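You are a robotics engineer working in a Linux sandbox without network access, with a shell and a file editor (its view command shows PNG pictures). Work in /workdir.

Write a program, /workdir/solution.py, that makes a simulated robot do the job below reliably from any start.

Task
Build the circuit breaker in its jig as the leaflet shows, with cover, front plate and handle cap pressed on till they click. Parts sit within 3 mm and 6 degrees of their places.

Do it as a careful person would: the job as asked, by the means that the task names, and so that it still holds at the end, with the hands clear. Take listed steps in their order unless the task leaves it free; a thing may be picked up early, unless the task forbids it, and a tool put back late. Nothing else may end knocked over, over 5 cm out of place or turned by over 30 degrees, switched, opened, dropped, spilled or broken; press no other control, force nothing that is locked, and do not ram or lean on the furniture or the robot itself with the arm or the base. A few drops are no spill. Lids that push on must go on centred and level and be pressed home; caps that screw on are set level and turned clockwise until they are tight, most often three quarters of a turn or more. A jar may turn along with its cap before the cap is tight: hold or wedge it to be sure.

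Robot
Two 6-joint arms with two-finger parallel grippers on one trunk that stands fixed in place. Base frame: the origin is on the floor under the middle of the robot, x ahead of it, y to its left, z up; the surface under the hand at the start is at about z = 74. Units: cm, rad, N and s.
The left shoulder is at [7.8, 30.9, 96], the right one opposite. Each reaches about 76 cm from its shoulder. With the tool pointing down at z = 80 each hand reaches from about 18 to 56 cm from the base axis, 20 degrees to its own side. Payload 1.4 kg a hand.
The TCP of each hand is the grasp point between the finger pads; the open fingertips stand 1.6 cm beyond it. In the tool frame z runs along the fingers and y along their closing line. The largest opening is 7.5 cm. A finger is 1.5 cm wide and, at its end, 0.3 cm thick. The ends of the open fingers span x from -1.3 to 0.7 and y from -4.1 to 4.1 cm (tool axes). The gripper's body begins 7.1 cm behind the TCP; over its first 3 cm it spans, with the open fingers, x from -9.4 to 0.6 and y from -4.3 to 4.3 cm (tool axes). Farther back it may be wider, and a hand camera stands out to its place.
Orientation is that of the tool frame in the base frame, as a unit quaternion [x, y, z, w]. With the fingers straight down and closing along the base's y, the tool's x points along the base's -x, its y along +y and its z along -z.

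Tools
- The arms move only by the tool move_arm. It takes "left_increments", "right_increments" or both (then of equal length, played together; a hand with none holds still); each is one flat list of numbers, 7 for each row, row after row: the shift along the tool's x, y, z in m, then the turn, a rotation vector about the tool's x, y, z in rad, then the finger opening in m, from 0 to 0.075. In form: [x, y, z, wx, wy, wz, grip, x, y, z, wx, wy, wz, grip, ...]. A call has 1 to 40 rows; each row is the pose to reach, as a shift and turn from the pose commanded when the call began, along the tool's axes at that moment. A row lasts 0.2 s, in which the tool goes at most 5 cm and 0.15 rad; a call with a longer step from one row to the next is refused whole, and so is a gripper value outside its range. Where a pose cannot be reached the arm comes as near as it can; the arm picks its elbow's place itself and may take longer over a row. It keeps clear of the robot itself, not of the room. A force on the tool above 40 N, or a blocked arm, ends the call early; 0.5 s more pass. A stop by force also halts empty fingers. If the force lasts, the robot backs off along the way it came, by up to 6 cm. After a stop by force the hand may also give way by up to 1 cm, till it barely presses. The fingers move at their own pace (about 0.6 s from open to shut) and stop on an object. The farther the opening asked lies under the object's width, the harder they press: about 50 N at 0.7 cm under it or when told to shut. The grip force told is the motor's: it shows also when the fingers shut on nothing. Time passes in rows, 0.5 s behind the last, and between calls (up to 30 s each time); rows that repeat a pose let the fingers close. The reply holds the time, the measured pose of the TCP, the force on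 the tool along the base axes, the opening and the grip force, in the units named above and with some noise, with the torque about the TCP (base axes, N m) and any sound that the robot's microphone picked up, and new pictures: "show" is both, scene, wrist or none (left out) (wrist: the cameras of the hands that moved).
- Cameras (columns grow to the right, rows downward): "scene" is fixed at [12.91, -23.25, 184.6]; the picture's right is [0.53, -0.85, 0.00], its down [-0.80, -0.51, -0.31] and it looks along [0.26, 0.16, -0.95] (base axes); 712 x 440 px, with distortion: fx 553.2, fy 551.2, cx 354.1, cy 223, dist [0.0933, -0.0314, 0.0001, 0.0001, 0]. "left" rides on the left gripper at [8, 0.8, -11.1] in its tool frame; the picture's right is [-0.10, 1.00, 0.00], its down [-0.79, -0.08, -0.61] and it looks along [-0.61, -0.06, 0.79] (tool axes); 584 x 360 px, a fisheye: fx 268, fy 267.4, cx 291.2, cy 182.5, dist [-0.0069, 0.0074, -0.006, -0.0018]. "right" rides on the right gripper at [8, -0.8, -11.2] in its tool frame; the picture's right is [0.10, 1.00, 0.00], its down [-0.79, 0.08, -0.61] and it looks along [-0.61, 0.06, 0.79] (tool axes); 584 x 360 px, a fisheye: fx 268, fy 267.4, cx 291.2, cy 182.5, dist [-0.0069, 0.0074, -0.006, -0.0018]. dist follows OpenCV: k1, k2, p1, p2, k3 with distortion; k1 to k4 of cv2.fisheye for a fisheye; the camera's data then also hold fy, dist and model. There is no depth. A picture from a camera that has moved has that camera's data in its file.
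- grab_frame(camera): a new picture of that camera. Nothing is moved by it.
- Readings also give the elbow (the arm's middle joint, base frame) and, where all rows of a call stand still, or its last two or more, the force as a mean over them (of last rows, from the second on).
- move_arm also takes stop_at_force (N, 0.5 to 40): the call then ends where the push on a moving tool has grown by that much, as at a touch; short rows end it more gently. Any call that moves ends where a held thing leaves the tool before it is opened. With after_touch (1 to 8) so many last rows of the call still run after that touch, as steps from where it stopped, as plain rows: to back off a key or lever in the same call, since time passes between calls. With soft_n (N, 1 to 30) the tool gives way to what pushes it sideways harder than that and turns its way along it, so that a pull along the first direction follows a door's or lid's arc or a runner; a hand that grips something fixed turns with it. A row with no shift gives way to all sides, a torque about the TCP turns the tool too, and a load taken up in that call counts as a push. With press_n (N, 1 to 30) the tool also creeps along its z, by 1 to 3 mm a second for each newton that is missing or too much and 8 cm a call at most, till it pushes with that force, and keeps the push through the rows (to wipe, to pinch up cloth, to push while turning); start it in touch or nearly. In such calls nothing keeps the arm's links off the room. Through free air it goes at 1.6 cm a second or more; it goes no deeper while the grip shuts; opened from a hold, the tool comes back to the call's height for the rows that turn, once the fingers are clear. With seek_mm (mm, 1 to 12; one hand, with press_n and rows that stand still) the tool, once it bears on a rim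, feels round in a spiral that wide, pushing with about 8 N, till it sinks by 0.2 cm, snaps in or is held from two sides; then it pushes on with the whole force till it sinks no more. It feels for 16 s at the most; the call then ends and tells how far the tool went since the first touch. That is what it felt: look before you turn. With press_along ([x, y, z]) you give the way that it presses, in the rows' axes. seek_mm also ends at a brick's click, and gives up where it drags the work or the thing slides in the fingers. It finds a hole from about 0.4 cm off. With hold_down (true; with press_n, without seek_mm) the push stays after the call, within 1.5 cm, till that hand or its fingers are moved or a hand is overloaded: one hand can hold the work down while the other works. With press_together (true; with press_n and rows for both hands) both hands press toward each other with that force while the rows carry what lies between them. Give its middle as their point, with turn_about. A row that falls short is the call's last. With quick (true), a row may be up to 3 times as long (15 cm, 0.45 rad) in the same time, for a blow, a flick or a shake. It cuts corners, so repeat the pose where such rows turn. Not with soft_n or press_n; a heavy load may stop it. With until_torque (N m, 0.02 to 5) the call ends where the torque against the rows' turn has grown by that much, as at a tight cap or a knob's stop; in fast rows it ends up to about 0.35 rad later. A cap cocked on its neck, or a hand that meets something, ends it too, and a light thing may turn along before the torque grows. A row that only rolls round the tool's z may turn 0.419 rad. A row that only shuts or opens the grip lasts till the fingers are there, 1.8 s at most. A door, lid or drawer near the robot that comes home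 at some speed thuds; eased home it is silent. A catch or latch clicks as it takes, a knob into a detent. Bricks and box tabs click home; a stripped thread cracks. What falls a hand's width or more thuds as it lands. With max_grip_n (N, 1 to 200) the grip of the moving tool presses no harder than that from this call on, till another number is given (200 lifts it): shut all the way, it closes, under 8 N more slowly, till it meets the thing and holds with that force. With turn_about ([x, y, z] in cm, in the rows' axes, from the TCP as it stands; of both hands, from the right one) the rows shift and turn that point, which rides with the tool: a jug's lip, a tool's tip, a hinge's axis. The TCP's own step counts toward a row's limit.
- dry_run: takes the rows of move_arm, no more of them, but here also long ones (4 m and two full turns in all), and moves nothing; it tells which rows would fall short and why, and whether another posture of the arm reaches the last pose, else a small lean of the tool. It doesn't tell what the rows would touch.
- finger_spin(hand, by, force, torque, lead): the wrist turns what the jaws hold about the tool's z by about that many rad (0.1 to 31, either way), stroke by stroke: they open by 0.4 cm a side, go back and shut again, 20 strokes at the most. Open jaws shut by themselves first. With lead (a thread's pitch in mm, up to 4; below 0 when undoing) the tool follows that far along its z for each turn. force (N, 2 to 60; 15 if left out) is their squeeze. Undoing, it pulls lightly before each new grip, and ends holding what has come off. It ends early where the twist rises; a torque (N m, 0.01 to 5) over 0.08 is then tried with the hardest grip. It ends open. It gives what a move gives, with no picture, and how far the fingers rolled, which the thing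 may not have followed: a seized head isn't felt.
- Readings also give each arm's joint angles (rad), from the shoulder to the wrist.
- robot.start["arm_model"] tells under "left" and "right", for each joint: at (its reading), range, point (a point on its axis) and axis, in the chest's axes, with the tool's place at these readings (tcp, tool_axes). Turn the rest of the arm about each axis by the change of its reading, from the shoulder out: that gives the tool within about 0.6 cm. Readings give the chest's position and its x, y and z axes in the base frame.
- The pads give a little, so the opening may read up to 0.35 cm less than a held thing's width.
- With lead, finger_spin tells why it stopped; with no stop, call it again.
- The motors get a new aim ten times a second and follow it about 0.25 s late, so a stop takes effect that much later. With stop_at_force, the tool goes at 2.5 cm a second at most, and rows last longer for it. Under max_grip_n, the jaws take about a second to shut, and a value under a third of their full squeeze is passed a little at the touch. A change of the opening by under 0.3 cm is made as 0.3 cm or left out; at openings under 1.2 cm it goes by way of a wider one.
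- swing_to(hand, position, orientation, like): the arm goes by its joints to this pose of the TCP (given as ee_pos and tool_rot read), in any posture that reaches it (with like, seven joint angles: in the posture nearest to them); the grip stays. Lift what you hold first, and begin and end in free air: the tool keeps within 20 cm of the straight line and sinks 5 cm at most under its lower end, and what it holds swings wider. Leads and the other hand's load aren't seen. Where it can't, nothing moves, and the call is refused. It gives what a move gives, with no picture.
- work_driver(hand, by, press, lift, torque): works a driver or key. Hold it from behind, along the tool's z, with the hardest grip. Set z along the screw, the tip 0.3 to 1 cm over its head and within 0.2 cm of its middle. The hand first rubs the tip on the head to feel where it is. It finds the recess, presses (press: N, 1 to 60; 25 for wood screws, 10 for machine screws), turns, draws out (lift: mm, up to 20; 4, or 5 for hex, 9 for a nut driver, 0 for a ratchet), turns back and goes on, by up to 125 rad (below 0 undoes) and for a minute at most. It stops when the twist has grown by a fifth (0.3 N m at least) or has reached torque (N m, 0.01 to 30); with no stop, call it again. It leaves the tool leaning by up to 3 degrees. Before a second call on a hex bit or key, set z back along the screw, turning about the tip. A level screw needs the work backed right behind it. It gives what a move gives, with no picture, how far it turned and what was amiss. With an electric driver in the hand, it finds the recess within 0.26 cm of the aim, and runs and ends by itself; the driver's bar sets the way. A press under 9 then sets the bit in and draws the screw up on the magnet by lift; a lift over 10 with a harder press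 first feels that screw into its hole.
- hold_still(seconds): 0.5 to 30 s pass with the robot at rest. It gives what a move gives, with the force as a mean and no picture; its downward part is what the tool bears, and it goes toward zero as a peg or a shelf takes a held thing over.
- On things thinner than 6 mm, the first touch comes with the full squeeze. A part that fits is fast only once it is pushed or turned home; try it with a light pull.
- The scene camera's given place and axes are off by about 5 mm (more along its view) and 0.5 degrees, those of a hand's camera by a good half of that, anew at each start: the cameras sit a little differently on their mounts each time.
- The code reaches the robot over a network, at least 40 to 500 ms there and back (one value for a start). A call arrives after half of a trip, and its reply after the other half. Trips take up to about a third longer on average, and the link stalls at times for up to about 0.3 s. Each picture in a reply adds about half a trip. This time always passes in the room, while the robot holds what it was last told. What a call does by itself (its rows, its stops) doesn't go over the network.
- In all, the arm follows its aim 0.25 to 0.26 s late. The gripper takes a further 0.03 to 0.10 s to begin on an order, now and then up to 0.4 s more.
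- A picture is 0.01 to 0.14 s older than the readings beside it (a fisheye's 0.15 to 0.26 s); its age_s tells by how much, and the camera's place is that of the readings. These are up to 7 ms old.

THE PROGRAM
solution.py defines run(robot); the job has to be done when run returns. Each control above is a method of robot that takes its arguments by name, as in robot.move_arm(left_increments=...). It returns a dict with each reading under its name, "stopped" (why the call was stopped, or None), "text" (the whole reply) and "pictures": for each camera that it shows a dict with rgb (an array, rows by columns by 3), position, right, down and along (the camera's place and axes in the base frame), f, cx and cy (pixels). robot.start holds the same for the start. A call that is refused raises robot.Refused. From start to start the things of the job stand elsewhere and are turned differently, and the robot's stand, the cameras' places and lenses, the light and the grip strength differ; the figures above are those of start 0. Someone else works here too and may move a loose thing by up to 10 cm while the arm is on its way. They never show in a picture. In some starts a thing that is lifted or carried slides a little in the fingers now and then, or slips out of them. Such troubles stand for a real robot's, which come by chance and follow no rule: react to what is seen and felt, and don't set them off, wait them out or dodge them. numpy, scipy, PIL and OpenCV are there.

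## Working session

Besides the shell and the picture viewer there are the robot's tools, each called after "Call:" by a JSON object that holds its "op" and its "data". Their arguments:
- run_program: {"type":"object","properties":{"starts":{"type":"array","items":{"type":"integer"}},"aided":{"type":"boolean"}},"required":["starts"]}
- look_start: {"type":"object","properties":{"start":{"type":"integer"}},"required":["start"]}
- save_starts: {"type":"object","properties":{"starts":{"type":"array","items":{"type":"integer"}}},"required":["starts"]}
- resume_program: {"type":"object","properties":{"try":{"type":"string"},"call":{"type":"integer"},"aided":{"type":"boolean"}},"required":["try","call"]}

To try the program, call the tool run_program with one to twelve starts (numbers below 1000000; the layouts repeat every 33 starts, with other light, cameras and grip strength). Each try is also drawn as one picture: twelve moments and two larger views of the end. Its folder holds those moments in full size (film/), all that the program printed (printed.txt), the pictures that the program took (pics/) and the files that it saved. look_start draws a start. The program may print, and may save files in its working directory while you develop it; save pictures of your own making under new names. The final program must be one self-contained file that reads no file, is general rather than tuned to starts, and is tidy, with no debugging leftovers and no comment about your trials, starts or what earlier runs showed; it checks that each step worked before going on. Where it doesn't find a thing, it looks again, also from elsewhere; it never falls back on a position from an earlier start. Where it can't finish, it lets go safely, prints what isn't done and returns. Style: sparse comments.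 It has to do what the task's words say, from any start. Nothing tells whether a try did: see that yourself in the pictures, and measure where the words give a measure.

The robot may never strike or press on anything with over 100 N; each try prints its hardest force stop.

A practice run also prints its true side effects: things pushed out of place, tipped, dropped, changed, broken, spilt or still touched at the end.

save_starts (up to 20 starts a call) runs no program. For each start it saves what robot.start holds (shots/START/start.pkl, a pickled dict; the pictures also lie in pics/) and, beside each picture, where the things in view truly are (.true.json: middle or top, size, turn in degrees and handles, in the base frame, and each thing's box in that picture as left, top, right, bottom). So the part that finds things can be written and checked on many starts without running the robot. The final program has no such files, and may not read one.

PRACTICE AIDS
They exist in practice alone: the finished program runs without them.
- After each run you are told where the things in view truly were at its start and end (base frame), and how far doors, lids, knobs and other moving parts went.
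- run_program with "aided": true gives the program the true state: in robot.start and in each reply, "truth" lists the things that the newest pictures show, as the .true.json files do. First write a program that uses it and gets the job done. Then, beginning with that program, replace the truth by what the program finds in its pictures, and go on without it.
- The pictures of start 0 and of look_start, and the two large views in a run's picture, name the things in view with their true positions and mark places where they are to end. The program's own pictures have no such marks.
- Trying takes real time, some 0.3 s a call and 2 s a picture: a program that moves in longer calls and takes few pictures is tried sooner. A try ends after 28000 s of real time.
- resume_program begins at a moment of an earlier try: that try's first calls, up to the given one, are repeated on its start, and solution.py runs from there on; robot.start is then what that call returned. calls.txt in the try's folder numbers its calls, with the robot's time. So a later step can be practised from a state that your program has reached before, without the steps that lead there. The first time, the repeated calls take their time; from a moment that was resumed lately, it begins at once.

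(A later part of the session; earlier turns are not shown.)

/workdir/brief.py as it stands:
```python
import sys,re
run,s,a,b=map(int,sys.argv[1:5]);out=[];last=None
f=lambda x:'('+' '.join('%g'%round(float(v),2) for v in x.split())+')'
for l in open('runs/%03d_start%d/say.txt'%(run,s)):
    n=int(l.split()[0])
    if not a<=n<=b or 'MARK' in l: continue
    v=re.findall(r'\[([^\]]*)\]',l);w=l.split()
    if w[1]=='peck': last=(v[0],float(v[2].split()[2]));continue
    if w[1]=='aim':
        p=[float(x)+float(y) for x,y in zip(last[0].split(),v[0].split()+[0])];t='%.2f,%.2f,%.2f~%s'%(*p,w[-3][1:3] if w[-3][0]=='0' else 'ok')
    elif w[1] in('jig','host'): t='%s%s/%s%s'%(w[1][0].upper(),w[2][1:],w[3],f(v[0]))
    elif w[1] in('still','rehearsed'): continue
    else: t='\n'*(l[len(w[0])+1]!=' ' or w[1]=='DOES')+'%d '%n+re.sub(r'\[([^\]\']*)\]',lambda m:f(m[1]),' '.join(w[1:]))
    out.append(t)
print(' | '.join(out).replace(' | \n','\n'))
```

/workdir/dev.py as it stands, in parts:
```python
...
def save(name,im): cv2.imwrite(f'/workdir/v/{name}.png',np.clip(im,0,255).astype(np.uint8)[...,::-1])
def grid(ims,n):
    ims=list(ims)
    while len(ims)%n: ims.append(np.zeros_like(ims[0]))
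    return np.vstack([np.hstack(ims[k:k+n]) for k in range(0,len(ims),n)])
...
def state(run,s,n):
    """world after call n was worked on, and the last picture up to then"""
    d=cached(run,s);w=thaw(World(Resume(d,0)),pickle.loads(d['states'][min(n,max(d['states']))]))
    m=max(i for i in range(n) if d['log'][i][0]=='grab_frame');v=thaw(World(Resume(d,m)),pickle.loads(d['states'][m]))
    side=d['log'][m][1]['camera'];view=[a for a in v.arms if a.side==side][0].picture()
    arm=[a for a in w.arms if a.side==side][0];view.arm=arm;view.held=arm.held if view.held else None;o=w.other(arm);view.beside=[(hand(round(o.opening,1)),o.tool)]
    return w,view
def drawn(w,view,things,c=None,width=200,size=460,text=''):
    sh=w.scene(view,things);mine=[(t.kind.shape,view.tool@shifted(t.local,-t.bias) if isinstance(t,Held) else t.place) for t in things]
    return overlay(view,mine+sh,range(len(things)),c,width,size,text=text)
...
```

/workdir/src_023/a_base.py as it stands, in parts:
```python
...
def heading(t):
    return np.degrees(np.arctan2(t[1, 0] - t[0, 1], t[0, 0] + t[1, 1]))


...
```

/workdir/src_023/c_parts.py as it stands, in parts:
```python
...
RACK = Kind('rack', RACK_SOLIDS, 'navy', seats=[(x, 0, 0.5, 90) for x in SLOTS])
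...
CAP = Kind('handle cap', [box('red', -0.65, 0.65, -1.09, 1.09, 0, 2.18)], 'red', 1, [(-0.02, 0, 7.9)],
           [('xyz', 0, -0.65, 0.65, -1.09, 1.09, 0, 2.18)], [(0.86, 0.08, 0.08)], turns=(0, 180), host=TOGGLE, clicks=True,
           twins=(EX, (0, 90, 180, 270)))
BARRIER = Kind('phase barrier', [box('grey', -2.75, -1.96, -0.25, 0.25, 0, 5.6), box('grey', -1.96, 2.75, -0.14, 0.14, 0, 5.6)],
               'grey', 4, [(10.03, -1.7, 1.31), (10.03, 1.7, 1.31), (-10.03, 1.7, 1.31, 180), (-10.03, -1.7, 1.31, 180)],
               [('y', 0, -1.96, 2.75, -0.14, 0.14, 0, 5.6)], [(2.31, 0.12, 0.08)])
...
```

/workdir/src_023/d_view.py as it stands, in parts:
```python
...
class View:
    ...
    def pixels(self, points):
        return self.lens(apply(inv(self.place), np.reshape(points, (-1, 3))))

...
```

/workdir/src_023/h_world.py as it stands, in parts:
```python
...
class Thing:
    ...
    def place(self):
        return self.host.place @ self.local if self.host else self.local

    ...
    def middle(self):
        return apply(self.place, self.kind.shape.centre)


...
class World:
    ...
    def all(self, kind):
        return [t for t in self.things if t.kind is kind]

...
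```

```bash
cd /workdir && cat src/j_plan.py
```

```text
# ---------------------------------------------------------------- planning a move

PAD = np.array([(x, 0, z) for z in np.arange(1.58, -0.8, -0.1) for x in np.arange(0.55, finger_at(z)[1], -0.1)])
LEANS = [*range(-180, 180, 10), -45, -35, 35, 45]
SPREADS = (0.3, 0.9, 1.5, 2.2)
BENCH = pose((50, 0, TABLE + 20))
DICE = np.random.default_rng(0)


class Grasps:
    """The ways to hold a kind of part: the tool's poses in the part's frame, before and after the fingers shut.

    Askew they reach farther: as they shut they turn the part into line, or tilt a barrier in its slot.
    """

    def __init__(self, kind, askew, rest):
        found, self.kind = [], kind
        for n, (axes, reluctance, *bounds) in enumerate(kind.holds):
            lo, hi = np.reshape(bounds, (3, 2)).T
            for axis, lean, flip in itertools.product(map('xyz'.index, axes), LEANS, (0, 180)):
                tool = turn(EZ, 90 * (axis == 0)) @ turn(EX, 90 * (axis == 2)) @ turn(EY, lean) @ DOWN @ turn(EZ, flip)
                ticks = [np.linspace(a, b, 2 * int((b - a) / 1.2) + 3) for a, b in zip(lo, hi)]
                ticks[2], ticks[axis] = np.arange(hi[2] - 0.1, lo[2], -0.2), [(lo[axis] + hi[axis]) / 2]
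                tips = np.array(list(itertools.product(*ticks)))
                tools = shifted(np.tile(tool, (len(tips), 1, 1)), tips - 1.63 * tool[:3, 2])
                pads = apply(tools, PAD)
                on = ((pads > lo) & (pads < hi)).all(2)
                area = on.sum(1) * 0.01 + 1e-9
                middle = (pads * on[..., None]).sum(1) * 0.01 / area[:, None]
                cost = reluctance + 1.2 / area + 0.3 * np.linalg.norm((middle - kind.balance)[:, :2], axis=1)
                width, across = (hi - lo)[[axis, 1 - axis]]
                span = width + min(across, 3) * abs(np.sin(np.radians(askew)))
                for i in np.flatnonzero((area > 0.7) & (on[:, -len(PAD) // 8:].mean(1) < 0.2)):
                    about, pivot = (EX, pose(EZ * 0.75)) if kind is BARRIER else (kind.rests[rest][2, :3], pose(middle[i]))
                    slanted = pivot @ turn(about, askew) @ inv(pivot) @ tools[i]
                    found.append((slanted, tools[i], width, span, cost[i] + abs(askew) / 10, hash((n, axis, lean, flip))))
        self.poses, self.shut, self.width, self.span, self.cost, self.family = map(np.array, zip(*found))

    @functools.lru_cache(None)
    def lying(self, rest):
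        """How much wider than the part the fingers may open round it as it lies (0: they don't fit), and the gap under them."""
        place = BENCH @ self.kind.rests[rest]
        relief, tools, (spread, gap) = Relief([(self.kind.shape, place, 0)]), place @ self.poses, np.zeros((2, len(self.cost)))
        i = np.flatnonzero((tools[:, 2, 2] < -0.3) & (np.abs(tools[:, 2, 1]) < 0.2))
        gap[i] = relief.gap(tools[i], np.minimum(self.span[i] + SPREADS[0] + 0.2, OPEN))
        i = np.flatnonzero(gap > 0.2)
        for more in SPREADS[1:]:
            i = i[relief.gap(tools[i], np.minimum(self.span[i] + more + 0.2, OPEN)) > 0.2]
            spread[i] = more
        return spread, gap

    def usable(self, rest):
        return self.lying(rest)[0] > 0

    def fitting(self, place, relief, i):
        """For the grasps i of a part that lies there: the cost of how tight it is, and the opening to come with."""
        tools, (own, gap) = place @ self.poses[i], self.lying(rest_of(self.kind, place))
        spread, left = np.zeros(len(i)), np.flatnonzero(own[i] > 0)
        for more in SPREADS:
            left = left[(own[i[left]] >= more) & (relief.gap(tools[left], np.minimum(self.span[i[left]] + more, OPEN)) > 0.2)]
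            spread[left] = more
        cost = np.where(spread > 0.5, 0.5 / np.maximum(spread, 0.5) ** 2, np.inf) + 2 * np.maximum(0.6 - gap[i], 0)
        return cost, np.minimum(self.span[i] + spread, OPEN)

    def leaders(self, cost, each=1):
        """The cheapest grasps of each family."""
        order = np.argsort(cost)[:np.isfinite(cost).sum()]
        return np.array([i for f in np.unique(self.family[order]) for i in order[self.family[order] == f][:each]], int)


class Pinches(Grasps):
    """The ways to take up a barrier that lies flat: by its edges, with the fingertips on the table."""

    def __init__(self):
        ways = itertools.product((0.7, 1.3), (-90, 90), (0, 15, -15, 30, -30), (0, 180))
        self.poses = np.array([pose(EZ * z) @ turn(EX, side + lean) @ turn(EZ, 90) @ DOWN @ turn(EZ, flip) @ pose(EZ * -1.5)
                               for z, side, lean, flip in ways])
        self.kind, self.shut, self.family, self.cost = BARRIER, self.poses, np.arange(len(self.poses)), np.zeros(len(self.poses))
        self.width = self.span = self.cost + 2 * BARRIER.shape.hi[0]

    def lying(self, rest):
        return 1.5 * ((BARRIER.rests[rest] @ self.poses)[:, 2, 2] < -0.5), np.ones(len(self.poses))

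    def fitting(self, place, relief, i):
        return super().fitting(shifted(place, EZ * 0.6), relief, i)


known_grasps, PINCHES = functools.lru_cache(None)(Grasps), Pinches()


def grasps_of(kind):
    return known_grasps(kind, 0, 0)


def ways_to_take(thing, askew):
    return PINCHES if lies_flat(thing) else known_grasps(thing.kind, askew, rest_of(thing.kind, thing.place) if askew else 0)


def lies_flat(thing):
    return thing.kind is BARRIER and tilt(thing.place) > 45


def rest_of(kind, place):
    return int(np.argmax([rest[2, :3] @ place[2, :3] for rest in kind.rests]))


def strain(arm, tools, rise, fussy=1.0):
    """What it costs to work at these poses and up to that far over them. A stretched arm is unsteady."""
    low, high, lean = arm.aim(tools), arm.aim(shifted(tools, EZ * rise)), tilt(tools @ DOWN)
    room = np.minimum(arm.chain.room(low), arm.chain.room(high))
    awkward = (lean / 45) ** 2 + (lean / 60) ** 6 + 8 * np.maximum(0.8 - np.minimum(low, high)[..., 2], 0) ** 2
    return np.where(room > 0.03, fussy * awkward + 0.03 / np.maximum(room, 0.03), np.inf)


class Plan:
    """One move of a part with one hand: to its seat (goal in the jig, with a drop), to the table or to the other hand (onward)."""

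    def __init__(self, cost, thing, arm=None, grasps=None, i=0, opening=0, goal=None, drop=None, onward=None):
        self.cost, self.thing, self.arm, self.opening = cost, thing, arm, opening
        self.goal, self.drop, self.onward = goal, drop, onward
        if grasps:
            self.grasp, self.shut, self.width, self.span = grasps.poses[i], grasps.shut[i], grasps.width[i], grasps.span[i]
            self.grasps, self.family = grasps, grasps.family[i]

    def shun(self):
        self.grasps.cost[self.grasps.family == self.family] += 0.6


def cheapest(plans):
    return min(plans, key=lambda plan: plan.cost)


def seatings(world, kind, seat):
    """For each arm and each way round: (arm, goal, cost of each grasp, how far each must let the part drop)."""
    grasps, relief, found = grasps_of(kind), world.relief(), []
    for goal, arm in itertools.product(seat @ np.array(kind.turns), world.arms):
        tools = world.jig.place @ goal @ grasps.poses
        cost, drop = np.full((2, len(tools)), np.inf)
        i = np.flatnonzero(grasps.usable(0))
        cost[i] = grasps.cost[i] + strain(arm, tools[i], kind.gates[0, 0] + 3, 5 if kind.clicks else 2)
        i = i[np.isfinite(cost[i])]
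        drop[i] = np.maximum(0.15 - relief.holding(tools[i], grasps.width[i]), 0)
        cost[drop > kind.drop + 0.15] = np.inf
        i = np.flatnonzero(np.isfinite(cost))
        worst = np.minimum(*[relief.holding(tools[i] @ pose(EX * s), grasps.width[i]) for s in (-0.25, 0.25)])
        cost[i] += 2 * np.clip(0.4 - worst - kind.drop, 0, 0.6) + drop[i] + 12 * np.maximum(drop[i] - kind.drop, 0)
        found.append((arm, goal, cost, drop))
    return found


def takings(world, thing, grasps, relief):
    """The cost of each grasp for each arm where the thing lies, and the openings."""
    i = np.flatnonzero(grasps.usable(rest_of(thing.kind, thing.place)))
    cost, opening = np.full((2, len(grasps.cost)), np.inf), np.zeros(len(grasps.cost))
    cost[:, i] = [strain(arm, thing.place @ grasps.poses[i], 2.5) for arm in world.arms]
    i = np.flatnonzero(np.isfinite(cost).any(0))
    tight, opening[i] = grasps.fitting(thing.place, relief, i)
    cost[:, i] += tight
    return dict(zip(world.arms, cost)), opening


def direct(world, thing, seated, askew=0):
    grasps, plans = grasps_of(thing.kind) if lies_flat(thing) else ways_to_take(thing, askew), []
    taken, opening = takings(world, thing, grasps, world.relief([thing]))
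    for arm, goal, cost, drop in seated:
        i = np.argmin(cost + taken[arm])
        plans.append(Plan(cost[i] + taken[arm][i] + abs(askew) / 5, thing, arm, grasps, i, opening[i], goal, drop[i]))
    return cheapest(plans)


def free_spots(world, kind, relief):
    bare = relief.over(GROUND[..., None, :], relief.fine) >= 0
    clear = np.minimum(cv2.distanceTransform(bare.astype(np.uint8), cv2.DIST_L2, 3) * CELL, world.inland - 1)
    x, y, _ = np.moveaxis(GROUND, -1, 0)
    merit = np.minimum(clear - norm(np.ptp(kind.shape.points, axis=0)[:2]) / 2, 4) - np.hypot(x - 40, y / 2) / 50
    merit[(x < 25) | (x > 58) | (np.abs(y) > 45)], spots = -9, []
    while len(spots) < 16 and merit.max() > 0.6:
        spots.append(GROUND.reshape(-1, 3)[merit.argmax()])
        merit[np.linalg.norm(GROUND - spots[-1], axis=2) < 8] = -9
    return spots


def relay(world, thing, seated=(), rest=0, askew=0, skip=()):
    """The best move to a free spot on the table; with seated, the first of the two that bring the part to its seat."""
    kind, relief = thing.kind, world.relief([thing, *skip])
    grasps, lying = ways_to_take(thing, askew), kind.rests[rest]
    taken, opening = takings(world, thing, grasps, relief)
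    over = np.cross(lying[:3, :3] @ thing.place[2, :3], EZ)  # a part that is turned over is left to fall the last bit
    tipped = pose(r=rot(over * 0.25)) @ lying
    tipped = shifted(tipped, -EZ * apply(tipped, kind.shape.points)[:, 2].min())
    spots = np.array([shifted(turn(EZ, a), spot) @ pose(-apply(lying, kind.shape.centre) * (1, 1, 0))
                      for spot in free_spots(world, kind, relief) for a in range(0, 360, 15)]).reshape(-1, 4, 4)

    def legs(ways, options, posture, each):
        found = [(arm, ways.leaders(np.where(ways.usable(rest), cost, np.inf), each), cost) for arm, cost in options]
        return [(arm, ways, posture, i, cost[i] + strain(arm, spots[:, None] @ posture @ ways.shut[i], 2.5))
                for arm, i, cost in found if len(i)]

    def checked(found, k):
        results = []
        for arm, ways, posture, i, cost in found:
            few = np.argsort(cost[k])[:8]
            total = cost[k, few] + ways.fitting(spots[k] @ posture, relief, i[few])[0]
            results.append((total.min(), arm, i[few[total.argmin()]]))
        return min(results, key=lambda r: r[0])

    best = Plan(np.inf, thing)
    first = len(spots) and legs(grasps, [(arm, cost + grasps.cost) for arm, cost in taken.items()], tipped, 2)
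    second = first and legs(grasps_of(kind), [(arm, cost) for arm, _, cost, _ in seated], lying, 1)
    if not first or seated and not second:
        return best
    far = np.linalg.norm(spots[:, :3, 3] - thing.place[:3, 3], axis=1)
    extra = 1 + (far / 100 if seated else DICE.random(len(spots)) + 9 * (far < 8))
    bound = extra + 0.5 * np.min([leg[-1].min(1) for leg in first], 0) + np.min([leg[-1].min(1) for leg in second] or [0], 0)
    for k in np.argsort(bound)[:60]:
        if bound[k] < best.cost:
            cost, arm, i = checked(first, k)
            total = extra[k] + 0.5 * cost + (checked(second, k)[0] if seated else 0)
            if total < best.cost:
                best = Plan(total, thing, arm, grasps, i, opening[i], spots[k] @ tipped)
    return best


def detour(world, thing, seated, askew):
    """A move to a spot from where the part can be brought to its seat in two more; else one that rights it a little."""
    kind, best = thing.kind, Plan(np.inf, thing)
    rests = [k for k in np.argsort([-rest[2, 2] for rest in kind.rests]) if kind.rests[k][2, 2] > thing.place[2, 2] - 0.1]
    for rest in rests:
        for _ in range(6):
            plan = relay(world, thing, rest=rest, askew=askew)
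            if np.isinf(plan.cost):
                break
            onward = relay(world, Thing(kind, plan.goal), seated, skip=[thing]).cost
            plan.cost += min(onward, 20 - 3 * kind.rests[rest][2, 2] - norm((plan.goal - thing.place)[2, :3]))
            best = cheapest([best, plan])
            if best.cost < 6:
                return best
    return best


def extent(tools, opening, way):
    """How far along that way the hand takes up room at each of these poses."""
    own = way @ tools[:, :3, :3]
    return tools[:, :3, 3] @ way + np.maximum((own @ HAND_POINTS.T).max(1) + 1.2, (own @ finger_points(opening).T).max(1) + 0.5)


def passing(world, thing, askew, taker, goal, cost, drop):
    """The best move of a barrier to the other hand, with a plane between the two hands."""
    giver, relief, best, flat = world.other(taker), world.relief([thing]), Plan(np.inf, thing), lies_flat(thing)
    first, second = ways_to_take(thing, askew), grasps_of(BARRIER)
    taken, opening = takings(world, thing, first, relief)
    i, j = np.flatnonzero(np.isfinite(taken[giver])), np.flatnonzero(np.isfinite(cost))
    meetings = list(itertools.product((30, 38, 46), (-7, 0, 7), range(-90, 91, 30) if flat else (-25, 0, 25)))
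    for bearing in range(0, 360, 90) if len(i) and len(j) else ():
        ways = [(turn(EZ, bearing) @ turn(EY, -rise))[:3, 0] for rise in (0, 8, 16, 30, 40, 45)]
        ends = np.array([extent(first.shut[i], opening[i].max(), way) for way in ways]) - 0.8 * flat
        begins = np.array([-extent(second.poses[j], 2.5, -way) for way in ways])
        borders = np.arange(-2, 7, 0.2)[:, None, None]
        for x, y, yaw in meetings if (ends.min(1) < begins.max(1)).any() else ():
            place = pose((x, y, TABLE + 13)) @ turn(EZ, yaw - bearing - 90 * np.sign(giver.chain.base[1]))
            offered = place @ first.shut[i]
            giving = (first.cost + taken[giver])[i] + strain(giver, offered, 1, 0.2)
            giving[relief.over(apply(offered, HAND_POINTS[::3]), relief.wide) < 2] = np.inf
            giving = np.where(ends < borders, giving, np.inf).reshape(-1, len(i))
            taking = np.where(begins > borders, cost[j] + strain(taker, place @ second.poses[j], 6, 0.3), np.inf).reshape(-1, len(j))
            totals = 2 + abs(yaw) / 100 + giving.min(1) + taking.min(1)
            k = totals.argmin()
            if totals[k] < best.cost:
                a, b = i[giving[k].argmin()], j[taking[k].argmin()]
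                onward = Plan(0, thing, taker, second, b, 2.5, goal, drop[b])
                best = Plan(totals[k], thing, giver, first, a, opening[a], place, onward=onward)
    return best


def by_stages(world, things, seated, best):
    """Tries the ways over other spots on the table, and moving a neighbour away, while the best plan is poor."""
    for askew, enough in ((0, 3.2), (15, 7), (-15, 7), (30, 12), (-30, 12)):
        if best.cost > enough:
            best = cheapest([best] + [relay(world, thing, seated, 0, askew) for thing in things])
    for thing in things:
        for askew, enough in ((0, 7), (15, 30), (-15, 30), (30, 30), (-30, 30)):
            if best.cost > enough:
                best = cheapest([best, detour(world, thing, seated, askew)])
        others = [t for t in world.loose() if t is not thing and norm(t.middle - thing.middle) < 20]
        for other in sorted(others, key=lambda t: norm(t.middle - thing.middle)):
            if np.isinf(best.cost) and any(np.isfinite(relay(world, thing, seated, 0, a, [other]).cost) for a in (0, 15, -15)):
                best = relay(world, other, rest=rest_of(other.kind, other.place))
    return best


def by_hands(world, things, seated, best, seat):
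    """A barrier does not stand on the table: it changes hands in the air, or comes over from the slot beside its seat."""
    for askew, enough in ((0, 7), (4, 13), (-4, 13), (7, 20), (-7, 20)):
        if best.cost > enough:
            best = cheapest([best] + [direct(world, thing, seated, askew) for thing in things])
        if best.cost > enough:
            best = cheapest([best] + [passing(world, thing, askew, *seating) for thing in things for seating in seated])
    beside = world.occupant(BARRIER, shifted(seat, EY * POLE))
    if beside and np.isinf(best.cost):
        best = direct(world, beside, seated)
    for thing in filter(lies_flat, things):
        if np.isinf(best.cost):
            best = relay(world, thing, rest=rest_of(BARRIER, thing.place))
    return best


def plan_move(world, things, seat):
    """The next move that brings one of these parts nearer to the seat."""
    seated = seatings(world, things[0].kind, seat)
    if not np.isfinite([cost for _, _, cost, _ in seated]).any():
        raise Trouble('its place cannot be reached')
    best = cheapest(direct(world, thing, seated) for thing in things)
    best = by_hands(world, things, seated, best, seat) if things[0].kind is BARRIER else by_stages(world, things, seated, best)
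    if np.isinf(best.cost):
        raise Trouble('it cannot be taken hold of where it lies', things[0].middle)
    return best
```

```bash
cd /workdir && python3 brief.py 23 58 340 372 | cut -c1-900; grep -n -A8 "^CAP" src/c_parts.py; grep -h "examine handle cap" runs/023_*/say.txt runs/021_*/say.txt | cut -c1-80 | head -40
```

```text
340 sight 1.02+0.74 (0.14 0.11 0.03) -0.4 | 340 solved (-0 -0 -0) (-0 -0 0) | 341 at (-0.06 0.05 -0.06) (0.11 0.01 -0.06) (-0.4 0.6 1.1) | 342 grip 5.33 of 5.40 | 343 held 0.70 (0.02 -0 -0.06) (0.02 0.11 0.05) bias 0.09 | J.81/924(0.1 -0.11 -0) | H.89/505(0 0 0) | -0.04,0.09,-0.06~.9 | 350 HEARD snap None | 350 pressed 20 (-3.5 -2 19.3) True | 351 end (-0.03 0.06 -0.13) | 354 examine handle cap (0 0 0 0) | 358 sight 1.16+0.99 (-0.07 -0.26 0.35) -0.4 | 358 solved (-0.01 0 -0.02) (-0.01 0.01 0) | 358 examine handle cap (-1.1 0 0 0) | 360 sight 1.21+1.00 (-0.2 -0.05 0.25) -0.1 | 360 solved (0.04 -0 0.04) (0.05 -0.02 0) | 360 examine handle cap (-1.1 0 -1.42 0) | 362 sight 1.22+1.00 (0.07 0.09 0.36) 0.6 | 362 solved (0.01 -0.01 -0.01) (0.01 -0.01 0) | 362 examine handle cap (-2.6 0 -1.42 -1.5)
362 handle cap (32.77 9.27 74.65) hand (24 23) Lz0/0>(33 9)=4.9 | 365 sight 1.22+1.00 (-0.17 -0.13 0.38) -0.8 | 365 solved (0 -0 -0) (-0 0 0) | 366 at (0.05 -0.18 -0.04) (0.26 -0.04 -0.17) (0 0.5 1.7) | 367 grip 2.11 of 2.18 | 368 held 0.76 (0 -0.01 -0.04) (0 -0 -0.02) bias 0.32 | 372 down (0.02 -0.06 -0.06) (0.3 -0.1 6.7)
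124:CAP = Kind('handle cap', [box('red', -0.65, 0.65, -1.09, 1.09, 0, 2.18)], 'red', 1, [(-0.02, 0, 7.9)],
125-           [('xyz', 0, -0.65, 0.65, -1.09, 1.09, 0, 2.18)], [(0.86, 0.08, 0.08)], turns=(0, 180), host=TOGGLE, clicks=True,
126-           twins=(EX, (0, 90, 180, 270)))
127-BARRIER = Kind('phase barrier', [box('grey', -2.75, -1.96, -0.25, 0.25, 0, 5.6), box('grey', -1.96, 2.75, -0.14, 0.14, 0, 5.6)],
128-               'grey', 4, [(10.03, -1.7, 1.31), (10.03, 1.7, 1.31), (-10.03, 1.7, 1.31, 180), (-10.03, -1.7, 1.31, 180)],
129-               [('y', 0, -1.96, 2.75, -0.14, 0.14, 0, 5.6)], [(2.31, 0.12, 0.08)])
130-LEAFLET = Kind('leaflet', [('paper', apply(turn(EY, -60), box('paper', 0, 29.7, -21, 21, -0.3, 0)[1]))], 'paper')
131-STAND = Shape([box('paper', x, 19, -21, 21, 0, min(1.73 * x + 1, 26)) for x in np.arange(0, 15, 0.5)], step=99)
132-ORDER = [CONTACT, SPLITTER, TRIP, CROSSBAR, TOGGLE, COVER, ALARM, SHUNT, PLATE, CAP, BARRIER]
396    examine handle cap [ 0.   0.  -1.5  0. ]
398    examine handle cap [ 0.   0.  -1.5  2.5]
412    examine handle cap [-1.5  0.   0.   2.5]
683    examine handle cap [0.  0.  0.  2.5]
700    examine handle cap [ 2.5  0.   0.  -1.5]
395    examine handle cap [-1.5  -1.05  0.    0.  ]
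397    examine handle cap [-1.5  -2.55  2.5   0.  ]
422    examine handle cap [2.5 0.  0.  0. ]
424    examine handle cap [ 0.  -1.5  0.   0. ]
426    examine handle cap [ 0.   -1.5  -1.31  0.  ]
428    examine handle cap [-1.14 -1.5  -1.31  0.  ]
445    examine handle cap [ 0.   2.5 -1.5  0. ]
432    examine handle cap [0.  0.  0.  2.5]
466    examine handle cap [ 0.   0.  -1.5 -1.5]
468    examine handle cap [-1.37  0.   -1.5  -3.  ]
511    examine handle cap [ 0.   -1.39  0.    0.  ]
513    examine handle cap [ 0.   -1.39  2.5   0.  ]
354    examine handle cap [0. 0. 0. 0.]
358    examine handle cap [-1.1  0.   0.   0. ]
360    examine handle cap [-1.1   0.   -1.42  0.  ]
362    examine handle cap [-2.6   0.   -1.42 -1.5 ]
403    examine handle cap [ 0.  -1.5  0.   0. ]
405    examine handle cap [ 0.   -1.5  -1.21  0.  ]
407    examine handle cap [-1.21 -1.5  -1.21  0.  ]
342    examine handle cap [ 0.   0.  -1.3  0. ]
344    examine handle cap [-1.5  0.  -1.3  2.5]
434    examine handle cap [-1.5  0.   0.   2.5]
378    examine handle cap [ 0.   0.   0.  -1.5]
380    examine handle cap [ 2.5  0.   0.  -1.5]
542    examine handle cap [ 2.5 -1.5  0.   0. ]
555    examine handle cap [-1.5  0.   0.   2.5]
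380    examine handle cap [ 0.   -1.48  0.    0.  ]
382    examine handle cap [ 0.   -2.98 -1.5   0.  ]
384    examine handle cap [ 2.5  -2.98 -1.5  -1.5 ]
454    examine handle cap [ 0.   -1.31 -1.44  0.  ]
456    examine handle cap [ 0.   -1.31 -2.94 -1.5 ]
371    examine handle cap [0. 0. 0. 0.]
375    examine handle cap [ 0.   -1.18  0.    0.  ]
377    examine handle cap [ 0.   -1.18  0.   -1.46]
379    examine handle cap [-1.5  -2.68  0.   -1.46]
```

```bash
cd /workdir && ./py <<'E'
import dev;dev.LOUD=False
from dev import *
ims=[]
for n in (354,358,360,362,365,378,392,440,488,536):
    w,v=state(23,58,n)
    caps=[t for t in w.things if t.kind is CAP]
    if not caps: continue
    c=v.pixels(caps[0].middle[None])[0].astype(int)
    im=np.pad(v.rgb,((60,60),(60,60),(0,0)))[c[1]+60-36:c[1]+60+36,c[0]+60-36:c[0]+60+36]
    im=cv2.resize(255*(im/255)**.7,(300,300),interpolation=cv2.INTER_CUBIC)
    cv2.putText(im,str(n),(5,20),0,.7,(255,255,0),2)
    ims.append(im)
save('a',grid(ims,5))
E
```

```text
(no output)
```

View /workdir/v/a.png

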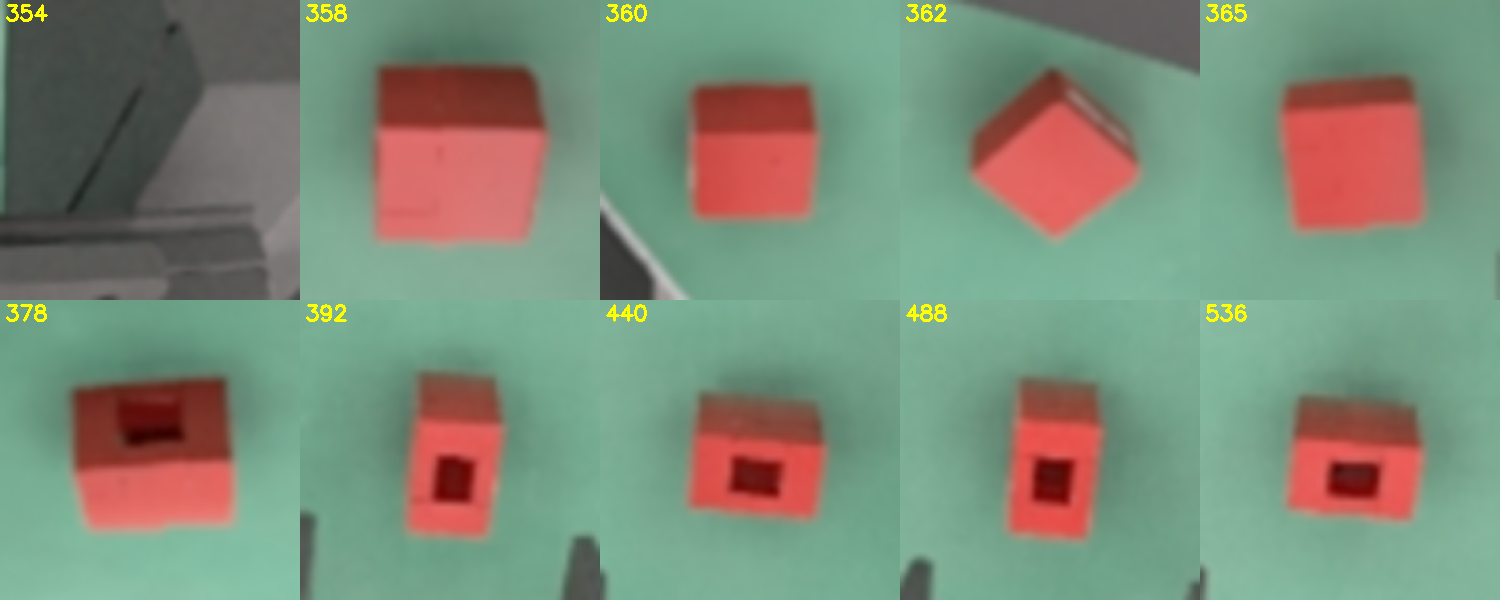

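```bash
cd /workdir && python3 brief.py 23 65 25 205 | cut -c1-760; grep -n -A9 "^CONTACT" src/c_parts.py; grep -n -A4 "^def lug" src/c_parts.py
```

```text
40 fixed contact (41.25 0.25 74) fixe (40 -3) Rx0/0>(41 0)=9.5 | 44 sight 1.12+0.72 (0.11 -0.2 0.35) 0.4 | 44 solved (0.03 0.05 -0.03) (0.04 0.08 0) | 45 at (0.06 -0.02 -0.02) (0.1 -0.07 -0.16) (0.2 0.1 1) | 46 grip 1.43 of 1.48 | 47 held 0.80 (-0.2 -0.12 -0.15) (0.1 -0.22 -0.09) bias 0.48 | 48 HEARD None stopped in row 5 (right hand): the held thing left the tool; the commanded pose is now the measured one
48 TROUBLE the fixed contact slipped out of the fingers | 55 looked again; missing ['fixed contact']
55 fixed contact (44 11 74) fixe (45 16) Ly0/0>(44 11)=9.5 | 60 sight 0.72+0.63 (-0.25 -0.24 0.37) 0.1 | 60 solved (0.07 -0.02 0.03) (0.09 -0.02 0) | 61 at (0.06 -0.09 -0.04) (0.15 0.56 -0.18) (-0.6 1.7 0.5) | 62 grip 1.92 of 2.00 | 63 held 0.85 (-0.06 -0.03 0.02) (-0.02 -0.01 -0.41) bias 0.28 | 67 down (-0.14 0.01 0.04) (-0.4 0.5 4.6)
70 fixed contact (5.16 0 1.31) fixe (44 11) Ry45/45d0.2=8.0 | 74 sight 0.99+0.88 (-0.08 -0.01 0.37) 0.2 | 74 solved (0.01 0.01 -0.03) (0.03 0.07 0) | 75 at (-0.03 -0.02 -0.03) (-0.08 0.07 0.1) (0.1 0.5 0.5) | 76 grip 1.92 of 2.00 | 77 held 0.80 (-0.11 -0 -0.32) (0.01 -0.22 0.22) bias 0.35 | J.70/702(-0 -0.15 -0.06) | J.71/660(-0.08 -0.23 -0.22) | 83 side 0.69 (-0.39 -0 0.13) (-0 -0.42 -0)
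83 TROUBLE the fixed contact sits badly in the fingers | 88 down (0.03 -0.09 0.39) (-2.5 -0.4 5.6)
91 fixed contact (5.16 0 1.31) fixe (41 0) Ry40/40d0.2=8.3 | 94 sight 0.73+0.79 (0.03 0.05 0.46) -0.0 | 94 solved (0 -0.01 -0.03) (0.05 -0.04 0) | 95 at (-0 0.05 -0.04) (-0.07 -0.32 0.07) (0.6 0.4 -0.2) | 96 grip 1.92 of 2.00 | 97 held 0.80 (-0.03 -0.02 -0.3) (0.01 -0.22 -0.39) bias 0.39 | J.73/712(0.01 -0.29 0.04) | J.71/665(-0 -0.23 -0.22) | 103 side 0.74 (-0.22 -0 0.07) (-0 0.11 0)
103 TROUBLE the fixed contact sits badly in the fingers | 108 down (0.02 0.02 0.32) (-2.6 -0.2 6.5)
111 fixed contact (5.16 0 1.31) fixe (41 0) Ry45/45d0.2=8.6 | 114 sight 0.73+0.87 (-0.13 -0.02 0.48) -0.0 | 114 solved (0.04 0.1 -0.1) (0.07 0.1 0) | 115 at (-0.08 -0.01 0.04) (0.14 -0.41 0.09) (-0.2 0.3 0.9) | 116 grip 1.92 of 2.00 | 117 held 0.80 (-0.05 -0.01 -0.36) (-0.01 -0.16 -0.34) bias 0.34 | J.70/666(-0 -0.02 -0.06) | J.70/663(0.01 -0.16 -0.18) | 123 side 0.57 (-0.33 -0 0.09) (-0 -0.21 0)
123 TROUBLE the fixed contact sits badly in the fingers | 128 down (0.31 0.22 0.4) (-3.5 -0.8 5)
131 fixed contact (5.16 0 1.31) fixe (42 0) Ry40/40d0.2=8.9 | 134 sight 0.84+0.85 (0.02 -0.05 0.37) -0.3 | 134 solved (0.04 0.04 -0.04) (0.06 0.05 0) | 135 at (-0.1 0.02 -0) (-0 -0.26 -0.03) (-0.5 0.8 0.9) | 136 grip 1.92 of 2.00 | 137 held 0.83 (-0.07 0.01 -0.18) (-0.05 -0.19 -0.04) bias 0.35 | 138 HEARD None stopped in row 6 (right hand): the held thing left the tool; the commanded pose is now the measured one
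138 TROUBLE the fixed contact slipped out of the fingers | 146 looked again; missing ()
146 fixed contact (44 13.5 74) fixe (53 37) Lx10/10>(44 13)=11.0 | 150 sight 1.09+0.74 (-0.14 -0.17 0.36) -0.6 | 150 solved (0 -0 0) (-0.01 -0 0) | 151 at (-0.16 -0.02 0.03) (0.14 -0.48 0.29) (0.3 0.1 1.3) | 152 grip 1.86 of 1.48
153 TROUBLE the fingers missed the fixed contact | 160 looked again; missing ()
160 fixed contact (43.99 13.5 74) fixe (52 37) Lx0/0>(44 14)=11.0 | 163 sight 1.03+0.80 (-0.04 -0.28 0.44) -0.3 | 163 solved (-0 0 -0) (-0.01 -0 0) | 164 at (-0.05 0.06 -0.12) (0.32 0.44 0.39) (0.8 0.1 0.6) | 165 grip 1.43 of 1.48 | 166 held 0.86 (-0.02 0.08 -0.07) (-0.11 -0.31 0.15) bias 0.37 | 167 HEARD None stopped in row 5 (left hand): the held thing left the tool; the commanded pose is now the measured one
167 TROUBLE the fixed contact slipped out of the fingers | 174 looked again; missing ()
174 fixed contact (41.25 2.5 74.25) fixe (41 4) Lx50/26>(41 3)=11.9 | 177 sight 0.83+0.77 (0.02 -0.18 0.19) -1.2 | 178 at (0.03 0.06 -0.03) (0.03 0.16 -0.22) (-1.4 0.1 1.7) | 179 grip 1.43 of 1.48 | 180 held 0.80 (-0.16 -0.06 -0.24) (0.01 0.22 -0.03) bias 0.29 | 183 hand 0.61 (0.2 0 -0.2) (0.11 -0.26 -0.11) moved 0.07 | 184 down (-0.09 -0.13 0.6) (-0.3 1.1 6.1)
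187 fixed contact (5.16 0 1.31) fixe (41 3) Ry45/45d0.2=9.2 | 191 sight 0.74+0.79 (-0.23 -0.39 0.35) 0.2 | 191 solved (-0 0.02 -0.02) (0.05 -0.01 0) | 192 at (-0.02 -0.02 0.06) (0.15 0.05 0.04) (-0.4 -0.1 1.7) | 193 grip 1.92 of 2.00 | 194 held 0.77 (-0.06 0.02 -0.24) (-0 -0.35 0.15) bias 0.32 | J.69/693(0.03 -0.02 -0.05) | J.70/660(-0.02 -0.2 -0.15) | 201 side 0.60 (-0.21 -0 0.13) (-0 -0.27 -0)
201 TROUBLE the fixed contact sits badly in the fingers
78:CONTACT = Kind('fixed contact', lug(1.27, 2.75) + [
79-    box('copper', -2.75, 2.75, -1.01, 1.01, 0, 0.35), box('steel', -2.47, -1.85, -0.37, 0.37, 0.35, 0.51)],
80-    'copper', 3, [(5.16, y, 1.31) for y in (0, POLE, -POLE)],
81-    [('xyz', 0, 1.27, 2.75, -1, 1, 0, 3.2)], [(2.31, 0.6, 0.22), (0.55, 0.1, 0.12)], drop=0.1)
82-SPLITTER = Kind('splitter pack', mirrored([
83-    box('red', -1.29, 1.29, 1.29, 1.51, 0, 3.95), box('steel', -1.12, -0.02, 0.65, 1.29, 3.8, 3.9),
84-    box('stack', -1.12, -0.02, 0.65, 1.29, 0.2, 3.8)]) + [
85-    box('red', 1.2, 1.29, -1.29, 1.29, 0, 3.75), box('steel', -0.02, 1.26, -1.29, 1.29, 3.8, 3.9),
86-    box('stack', -0.02, 1.2, -1.29, 1.29, 0.2, 3.8)],
87-    'red', 3, [(4.7, y, 1.8) for y in (0, POLE, -POLE)],
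15:def lug(inner, outer):
16-    return [box('steel', inner, outer, -1, 1, 0.35, 3.2), peg('hole', ((inner + outer) / 2, 0, 3.3), 0.29, 0.02, sides=6),
17-            peg('hole', (outer - 0.01, 0, 1.4), 0.71, 0.02, axis=0, sides=10)]
18-
19-
```

```bash
cd /workdir && python3 brief.py 23 55 538 612 | cut -c1-700; echo; python3 brief.py 23 55 496 503 | cut -c1-500; python3 brief.py 23 30 360 367 | cut -c1-500;  python3 brief.py 23 49 270 278 | cut -c1-500
```

```text
-0.08,0.09,0.18~.9 | 540 HEARD snap None | 540 pressed 20 (1.2 1.5 20.6) True | 541 end (-0.12 0.17 0.15)
544 phase barrier (10.03 -1.7 1.31) phas (46 29) Ly50/50>(38 7)=8.3 then phas (46 29) Ry40/40=0.0 | 548 sight 0.41+0.49 (0.03 -0.27 0.44) -0.3 | 549 at (0.64 0.11 -0.33) (-0.29 0.48 -0.57) (-4.6 -2.3 5.6) | 550 at (0.55 -0.03 -0.44) (-0.55 0.3 -0.78) (-5.2 -2 6.2)
550 TROUBLE the fingers do not get down round the phase barrier | 557 looked again; missing ()
557 phase barrier (10.03 -1.7 1.31) phas (46 29) Ly45/45>(38 7)=8.4 then phas (46 29) Ry40/40=0.0 | 561 sight 0.47+0.71 (-0.11 0.17 0.39) 0.6 | 561 solved (-0.01 -0 -0.01) (0.01 -0.01 0) | 562 at (-0.03 0.28 0.29) (-0.45 0.3 -0.57) (-2.2 -1.6 1.3) | 563 at (-0.01 0.12 0.11) (-0.44 0.38 -0.39) (-2.5 -1.2 0.4) | 564 grip 1.12 of 0.28
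565 TROUBLE the fingers missed the phase barrier | 572 looked again; missing ()
572 phase barrier (10.03 -1.7 1.31) phas (46 29) Ly50/50>(38 7)=8.9 then phas (46 29) Ry40/40=0.0 | 575 sight 0.44+0.50 (-0.04 0.14 0.49) -0.2 | 576 at (0.54 0.12 -0.49) (-0.31 0.47 -0.67) (-4.5 -1.1 5.2) | 577 at (0.61 0.09 -0.38) (-0.49 0.57 -0.85) (-5.4 -1.4 8.2)
577 TROUBLE the fingers do not get down round the phase barrier | 584 looked again; missing ()
584 phase barrier (10.03 -1.7 1.31) phas (46 29) Ly45/45>(38 7)=9.0 then phas (46 29) Ry40/40=0.0 | 588 sight 0.45+0.61 (-0.03 0.12 0.39) 0.1 | 588 solved (0 -0 -0.01) (0.02 -0.01 0) | 589 at (0.02 0.31 0.34) (-0.23 0.37 -0.22) (-3.4 -0.4 0.5) | 590 at (-0.03 0.15 0.2) (-0.35 0.19 -0.36) (-2.8 -0.7 1.4) | 591 grip 1.12 of 0.28
592 TROUBLE the fingers missed the phase barrier | 599 looked again; missing ()
599 phase barrier (10.03 -1.7 1.31) phas (51 29) Ly50/50>(30 0)=9.1 then phas (51 29) Ry40/40=0.0 | 602 sight 0.79+0.62 (0.01 0.28 0.14) 0.3 | 602 solved (0.05 0.01 0.01) (0.07 -0.06 0) | 603 at (-0.1 0.26 -0.18) (-0.49 0.2 0.4) (-0.8 0.4 1.5) | 604 at (0.05 -0.06 0.08) (0.02 0.28 0.16) (-0.7 0.5 1.5) | 605 grip 0.15 of 0.28 | 611 at (0.03 -0.19 -0.08) (-0.13 0.1 0.05) (0.2 -0.1 0.1) | 612 grip 0.40 of 0.28

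499 sight 0.96+0.42 (-0.12 -1.79 -0.21) -0.4 | 500 at (0.11 0 -0.01) (0.22 0.11 0.24) (0.3 0.9 1) | 501 grip 2.11 of 1.30
502 TROUBLE the fingers missed the handle cap
360 sight 0.90+0.87 (0.23 -0.12 -0.27) -0.4 | 360 solved (-0.03 0.01 0.02) (-0.01 -0 0) | 360 examine shunt release (7.18 8.98)
360 shunt release (0 -3.42 5.17) shun (36 -43) Rx0/0d0.1=1.3 | 363 sight 0.75+0.83 (0.07 0.04 -0.13) -0.1 | 363 solved (-0.03 0.01 0.01) (-0.04 0.02 0) | 364 at (0.06 0 0.05) (-0.13 -0.2 0.18) (0.2 -0.2 1.1) | 365 grip 0.00 of 3.00
366 TROUBLE the fingers missed the shunt release
J.78/777(-0.04 -0.13 0.06) | 271 sits 0.90 138 | 271 off (-0.15 0.12 -0.07) (0.89 0.18 0.11) misfit 2.7 | J.78/763(-0.04 -0.13 0.06)
271 trip unit (-5.46 -3.4 1.31) trip (59 -33) Ry20/20d0.8=3.5 | 274 sight 0.57+0.79 (0.11 0.05 -0.19) -0.7 | 274 solved (-0 -0 0.01) (-0 0 0) | 275 at (-0.02 0.01 0.07) (-0.01 0.19 -0) (-0.9 -0.1 1.1) | 276 grip 2.81 of 2.00
277 TROUBLE the fingers missed the trip unit
```

```bash
cd /workdir && sed -n 88,90p dev.py && ./py <<'E'
import dev;dev.LOUD=False
from dev import *
ims=[]
for n in (548,561,602):
    w,v=state(23,55,n)
    r=w.all(RACK)[0]
    ims.append(drawn(w,v,[r]+w.all(BARRIER),width=260,size=600))
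    print(r.place[:3,3],heading(r.place),[t.local[:3,3] for t in w.all(BARRIER)])
save('a',grid(ims,3))
E
grep -n -A6 "^RACK" src/c_parts.py
```

```text
def drawn(w,view,things,c=None,width=200,size=460,text=''):
    sh=w.scene(view,things);mine=[(t.kind.shape,view.tool@shifted(t.local,-t.bias) if isinstance(t,Held) else t.place) for t in things]
    return overlay(view,mine+sh,range(len(things)),c,width,size,text=text)
[49.48 28.73 74.  ] -0.7791051519813444 [array([-3.9,  0. ,  0.5]), array([-1.3,  0. ,  0.5]), array([1.3, 0. , 0.5]), array([3.9, 0. , 0.5])]
[49.4  28.79 74.  ] -0.15400873804339593 [array([-3.9,  0. ,  0.5]), array([-1.3,  0. ,  0.5]), array([1.3, 0. , 0.5]), array([3.9, 0. , 0.5])]
[49.5  28.81 74.  ] -0.02426723322344405 [array([-3.9,  0. ,  0.5]), array([-1.3,  0. ,  0.5]), array([1.3, 0. , 0.5]), array([3.9, 0. , 0.5])]
74:RACK_SOLIDS = [box('navy', -6.5, 6.5, -2.2, 2.2, 0, 0.5)] + mirrored(bolt(5.67, 0, 0.5), 0) + spread(
75-    mirrored([box('navy', 0.24, 0.55, -1.6, 1.6, 0.5, 2)], 0), [(x, 0, 0) for x in SLOTS])
76:RACK = Kind('rack', RACK_SOLIDS, 'navy', seats=[(x, 0, 0.5, 90) for x in SLOTS])
77-FULL_RACK = Kind('rack', RACK_SOLIDS + [box('grey', x - 0.14, x + 0.14, -2.75, 2.75, 0.5, 6.1) for x in SLOTS], 'navy')
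78-CONTACT = Kind('fixed contact', lug(1.27, 2.75) + [
79-    box('copper', -2.75, 2.75, -1.01, 1.01, 0, 0.35), box('steel', -2.47, -1.85, -0.37, 0.37, 0.35, 0.51)],
80-    'copper', 3, [(5.16, y, 1.31) for y in (0, POLE, -POLE)],
81-    [('xyz', 0, 1.27, 2.75, -1, 1, 0, 3.2)], [(2.31, 0.6, 0.22), (0.55, 0.1, 0.12)], drop=0.1)
82-SPLITTER = Kind('splitter pack', mirrored([
```

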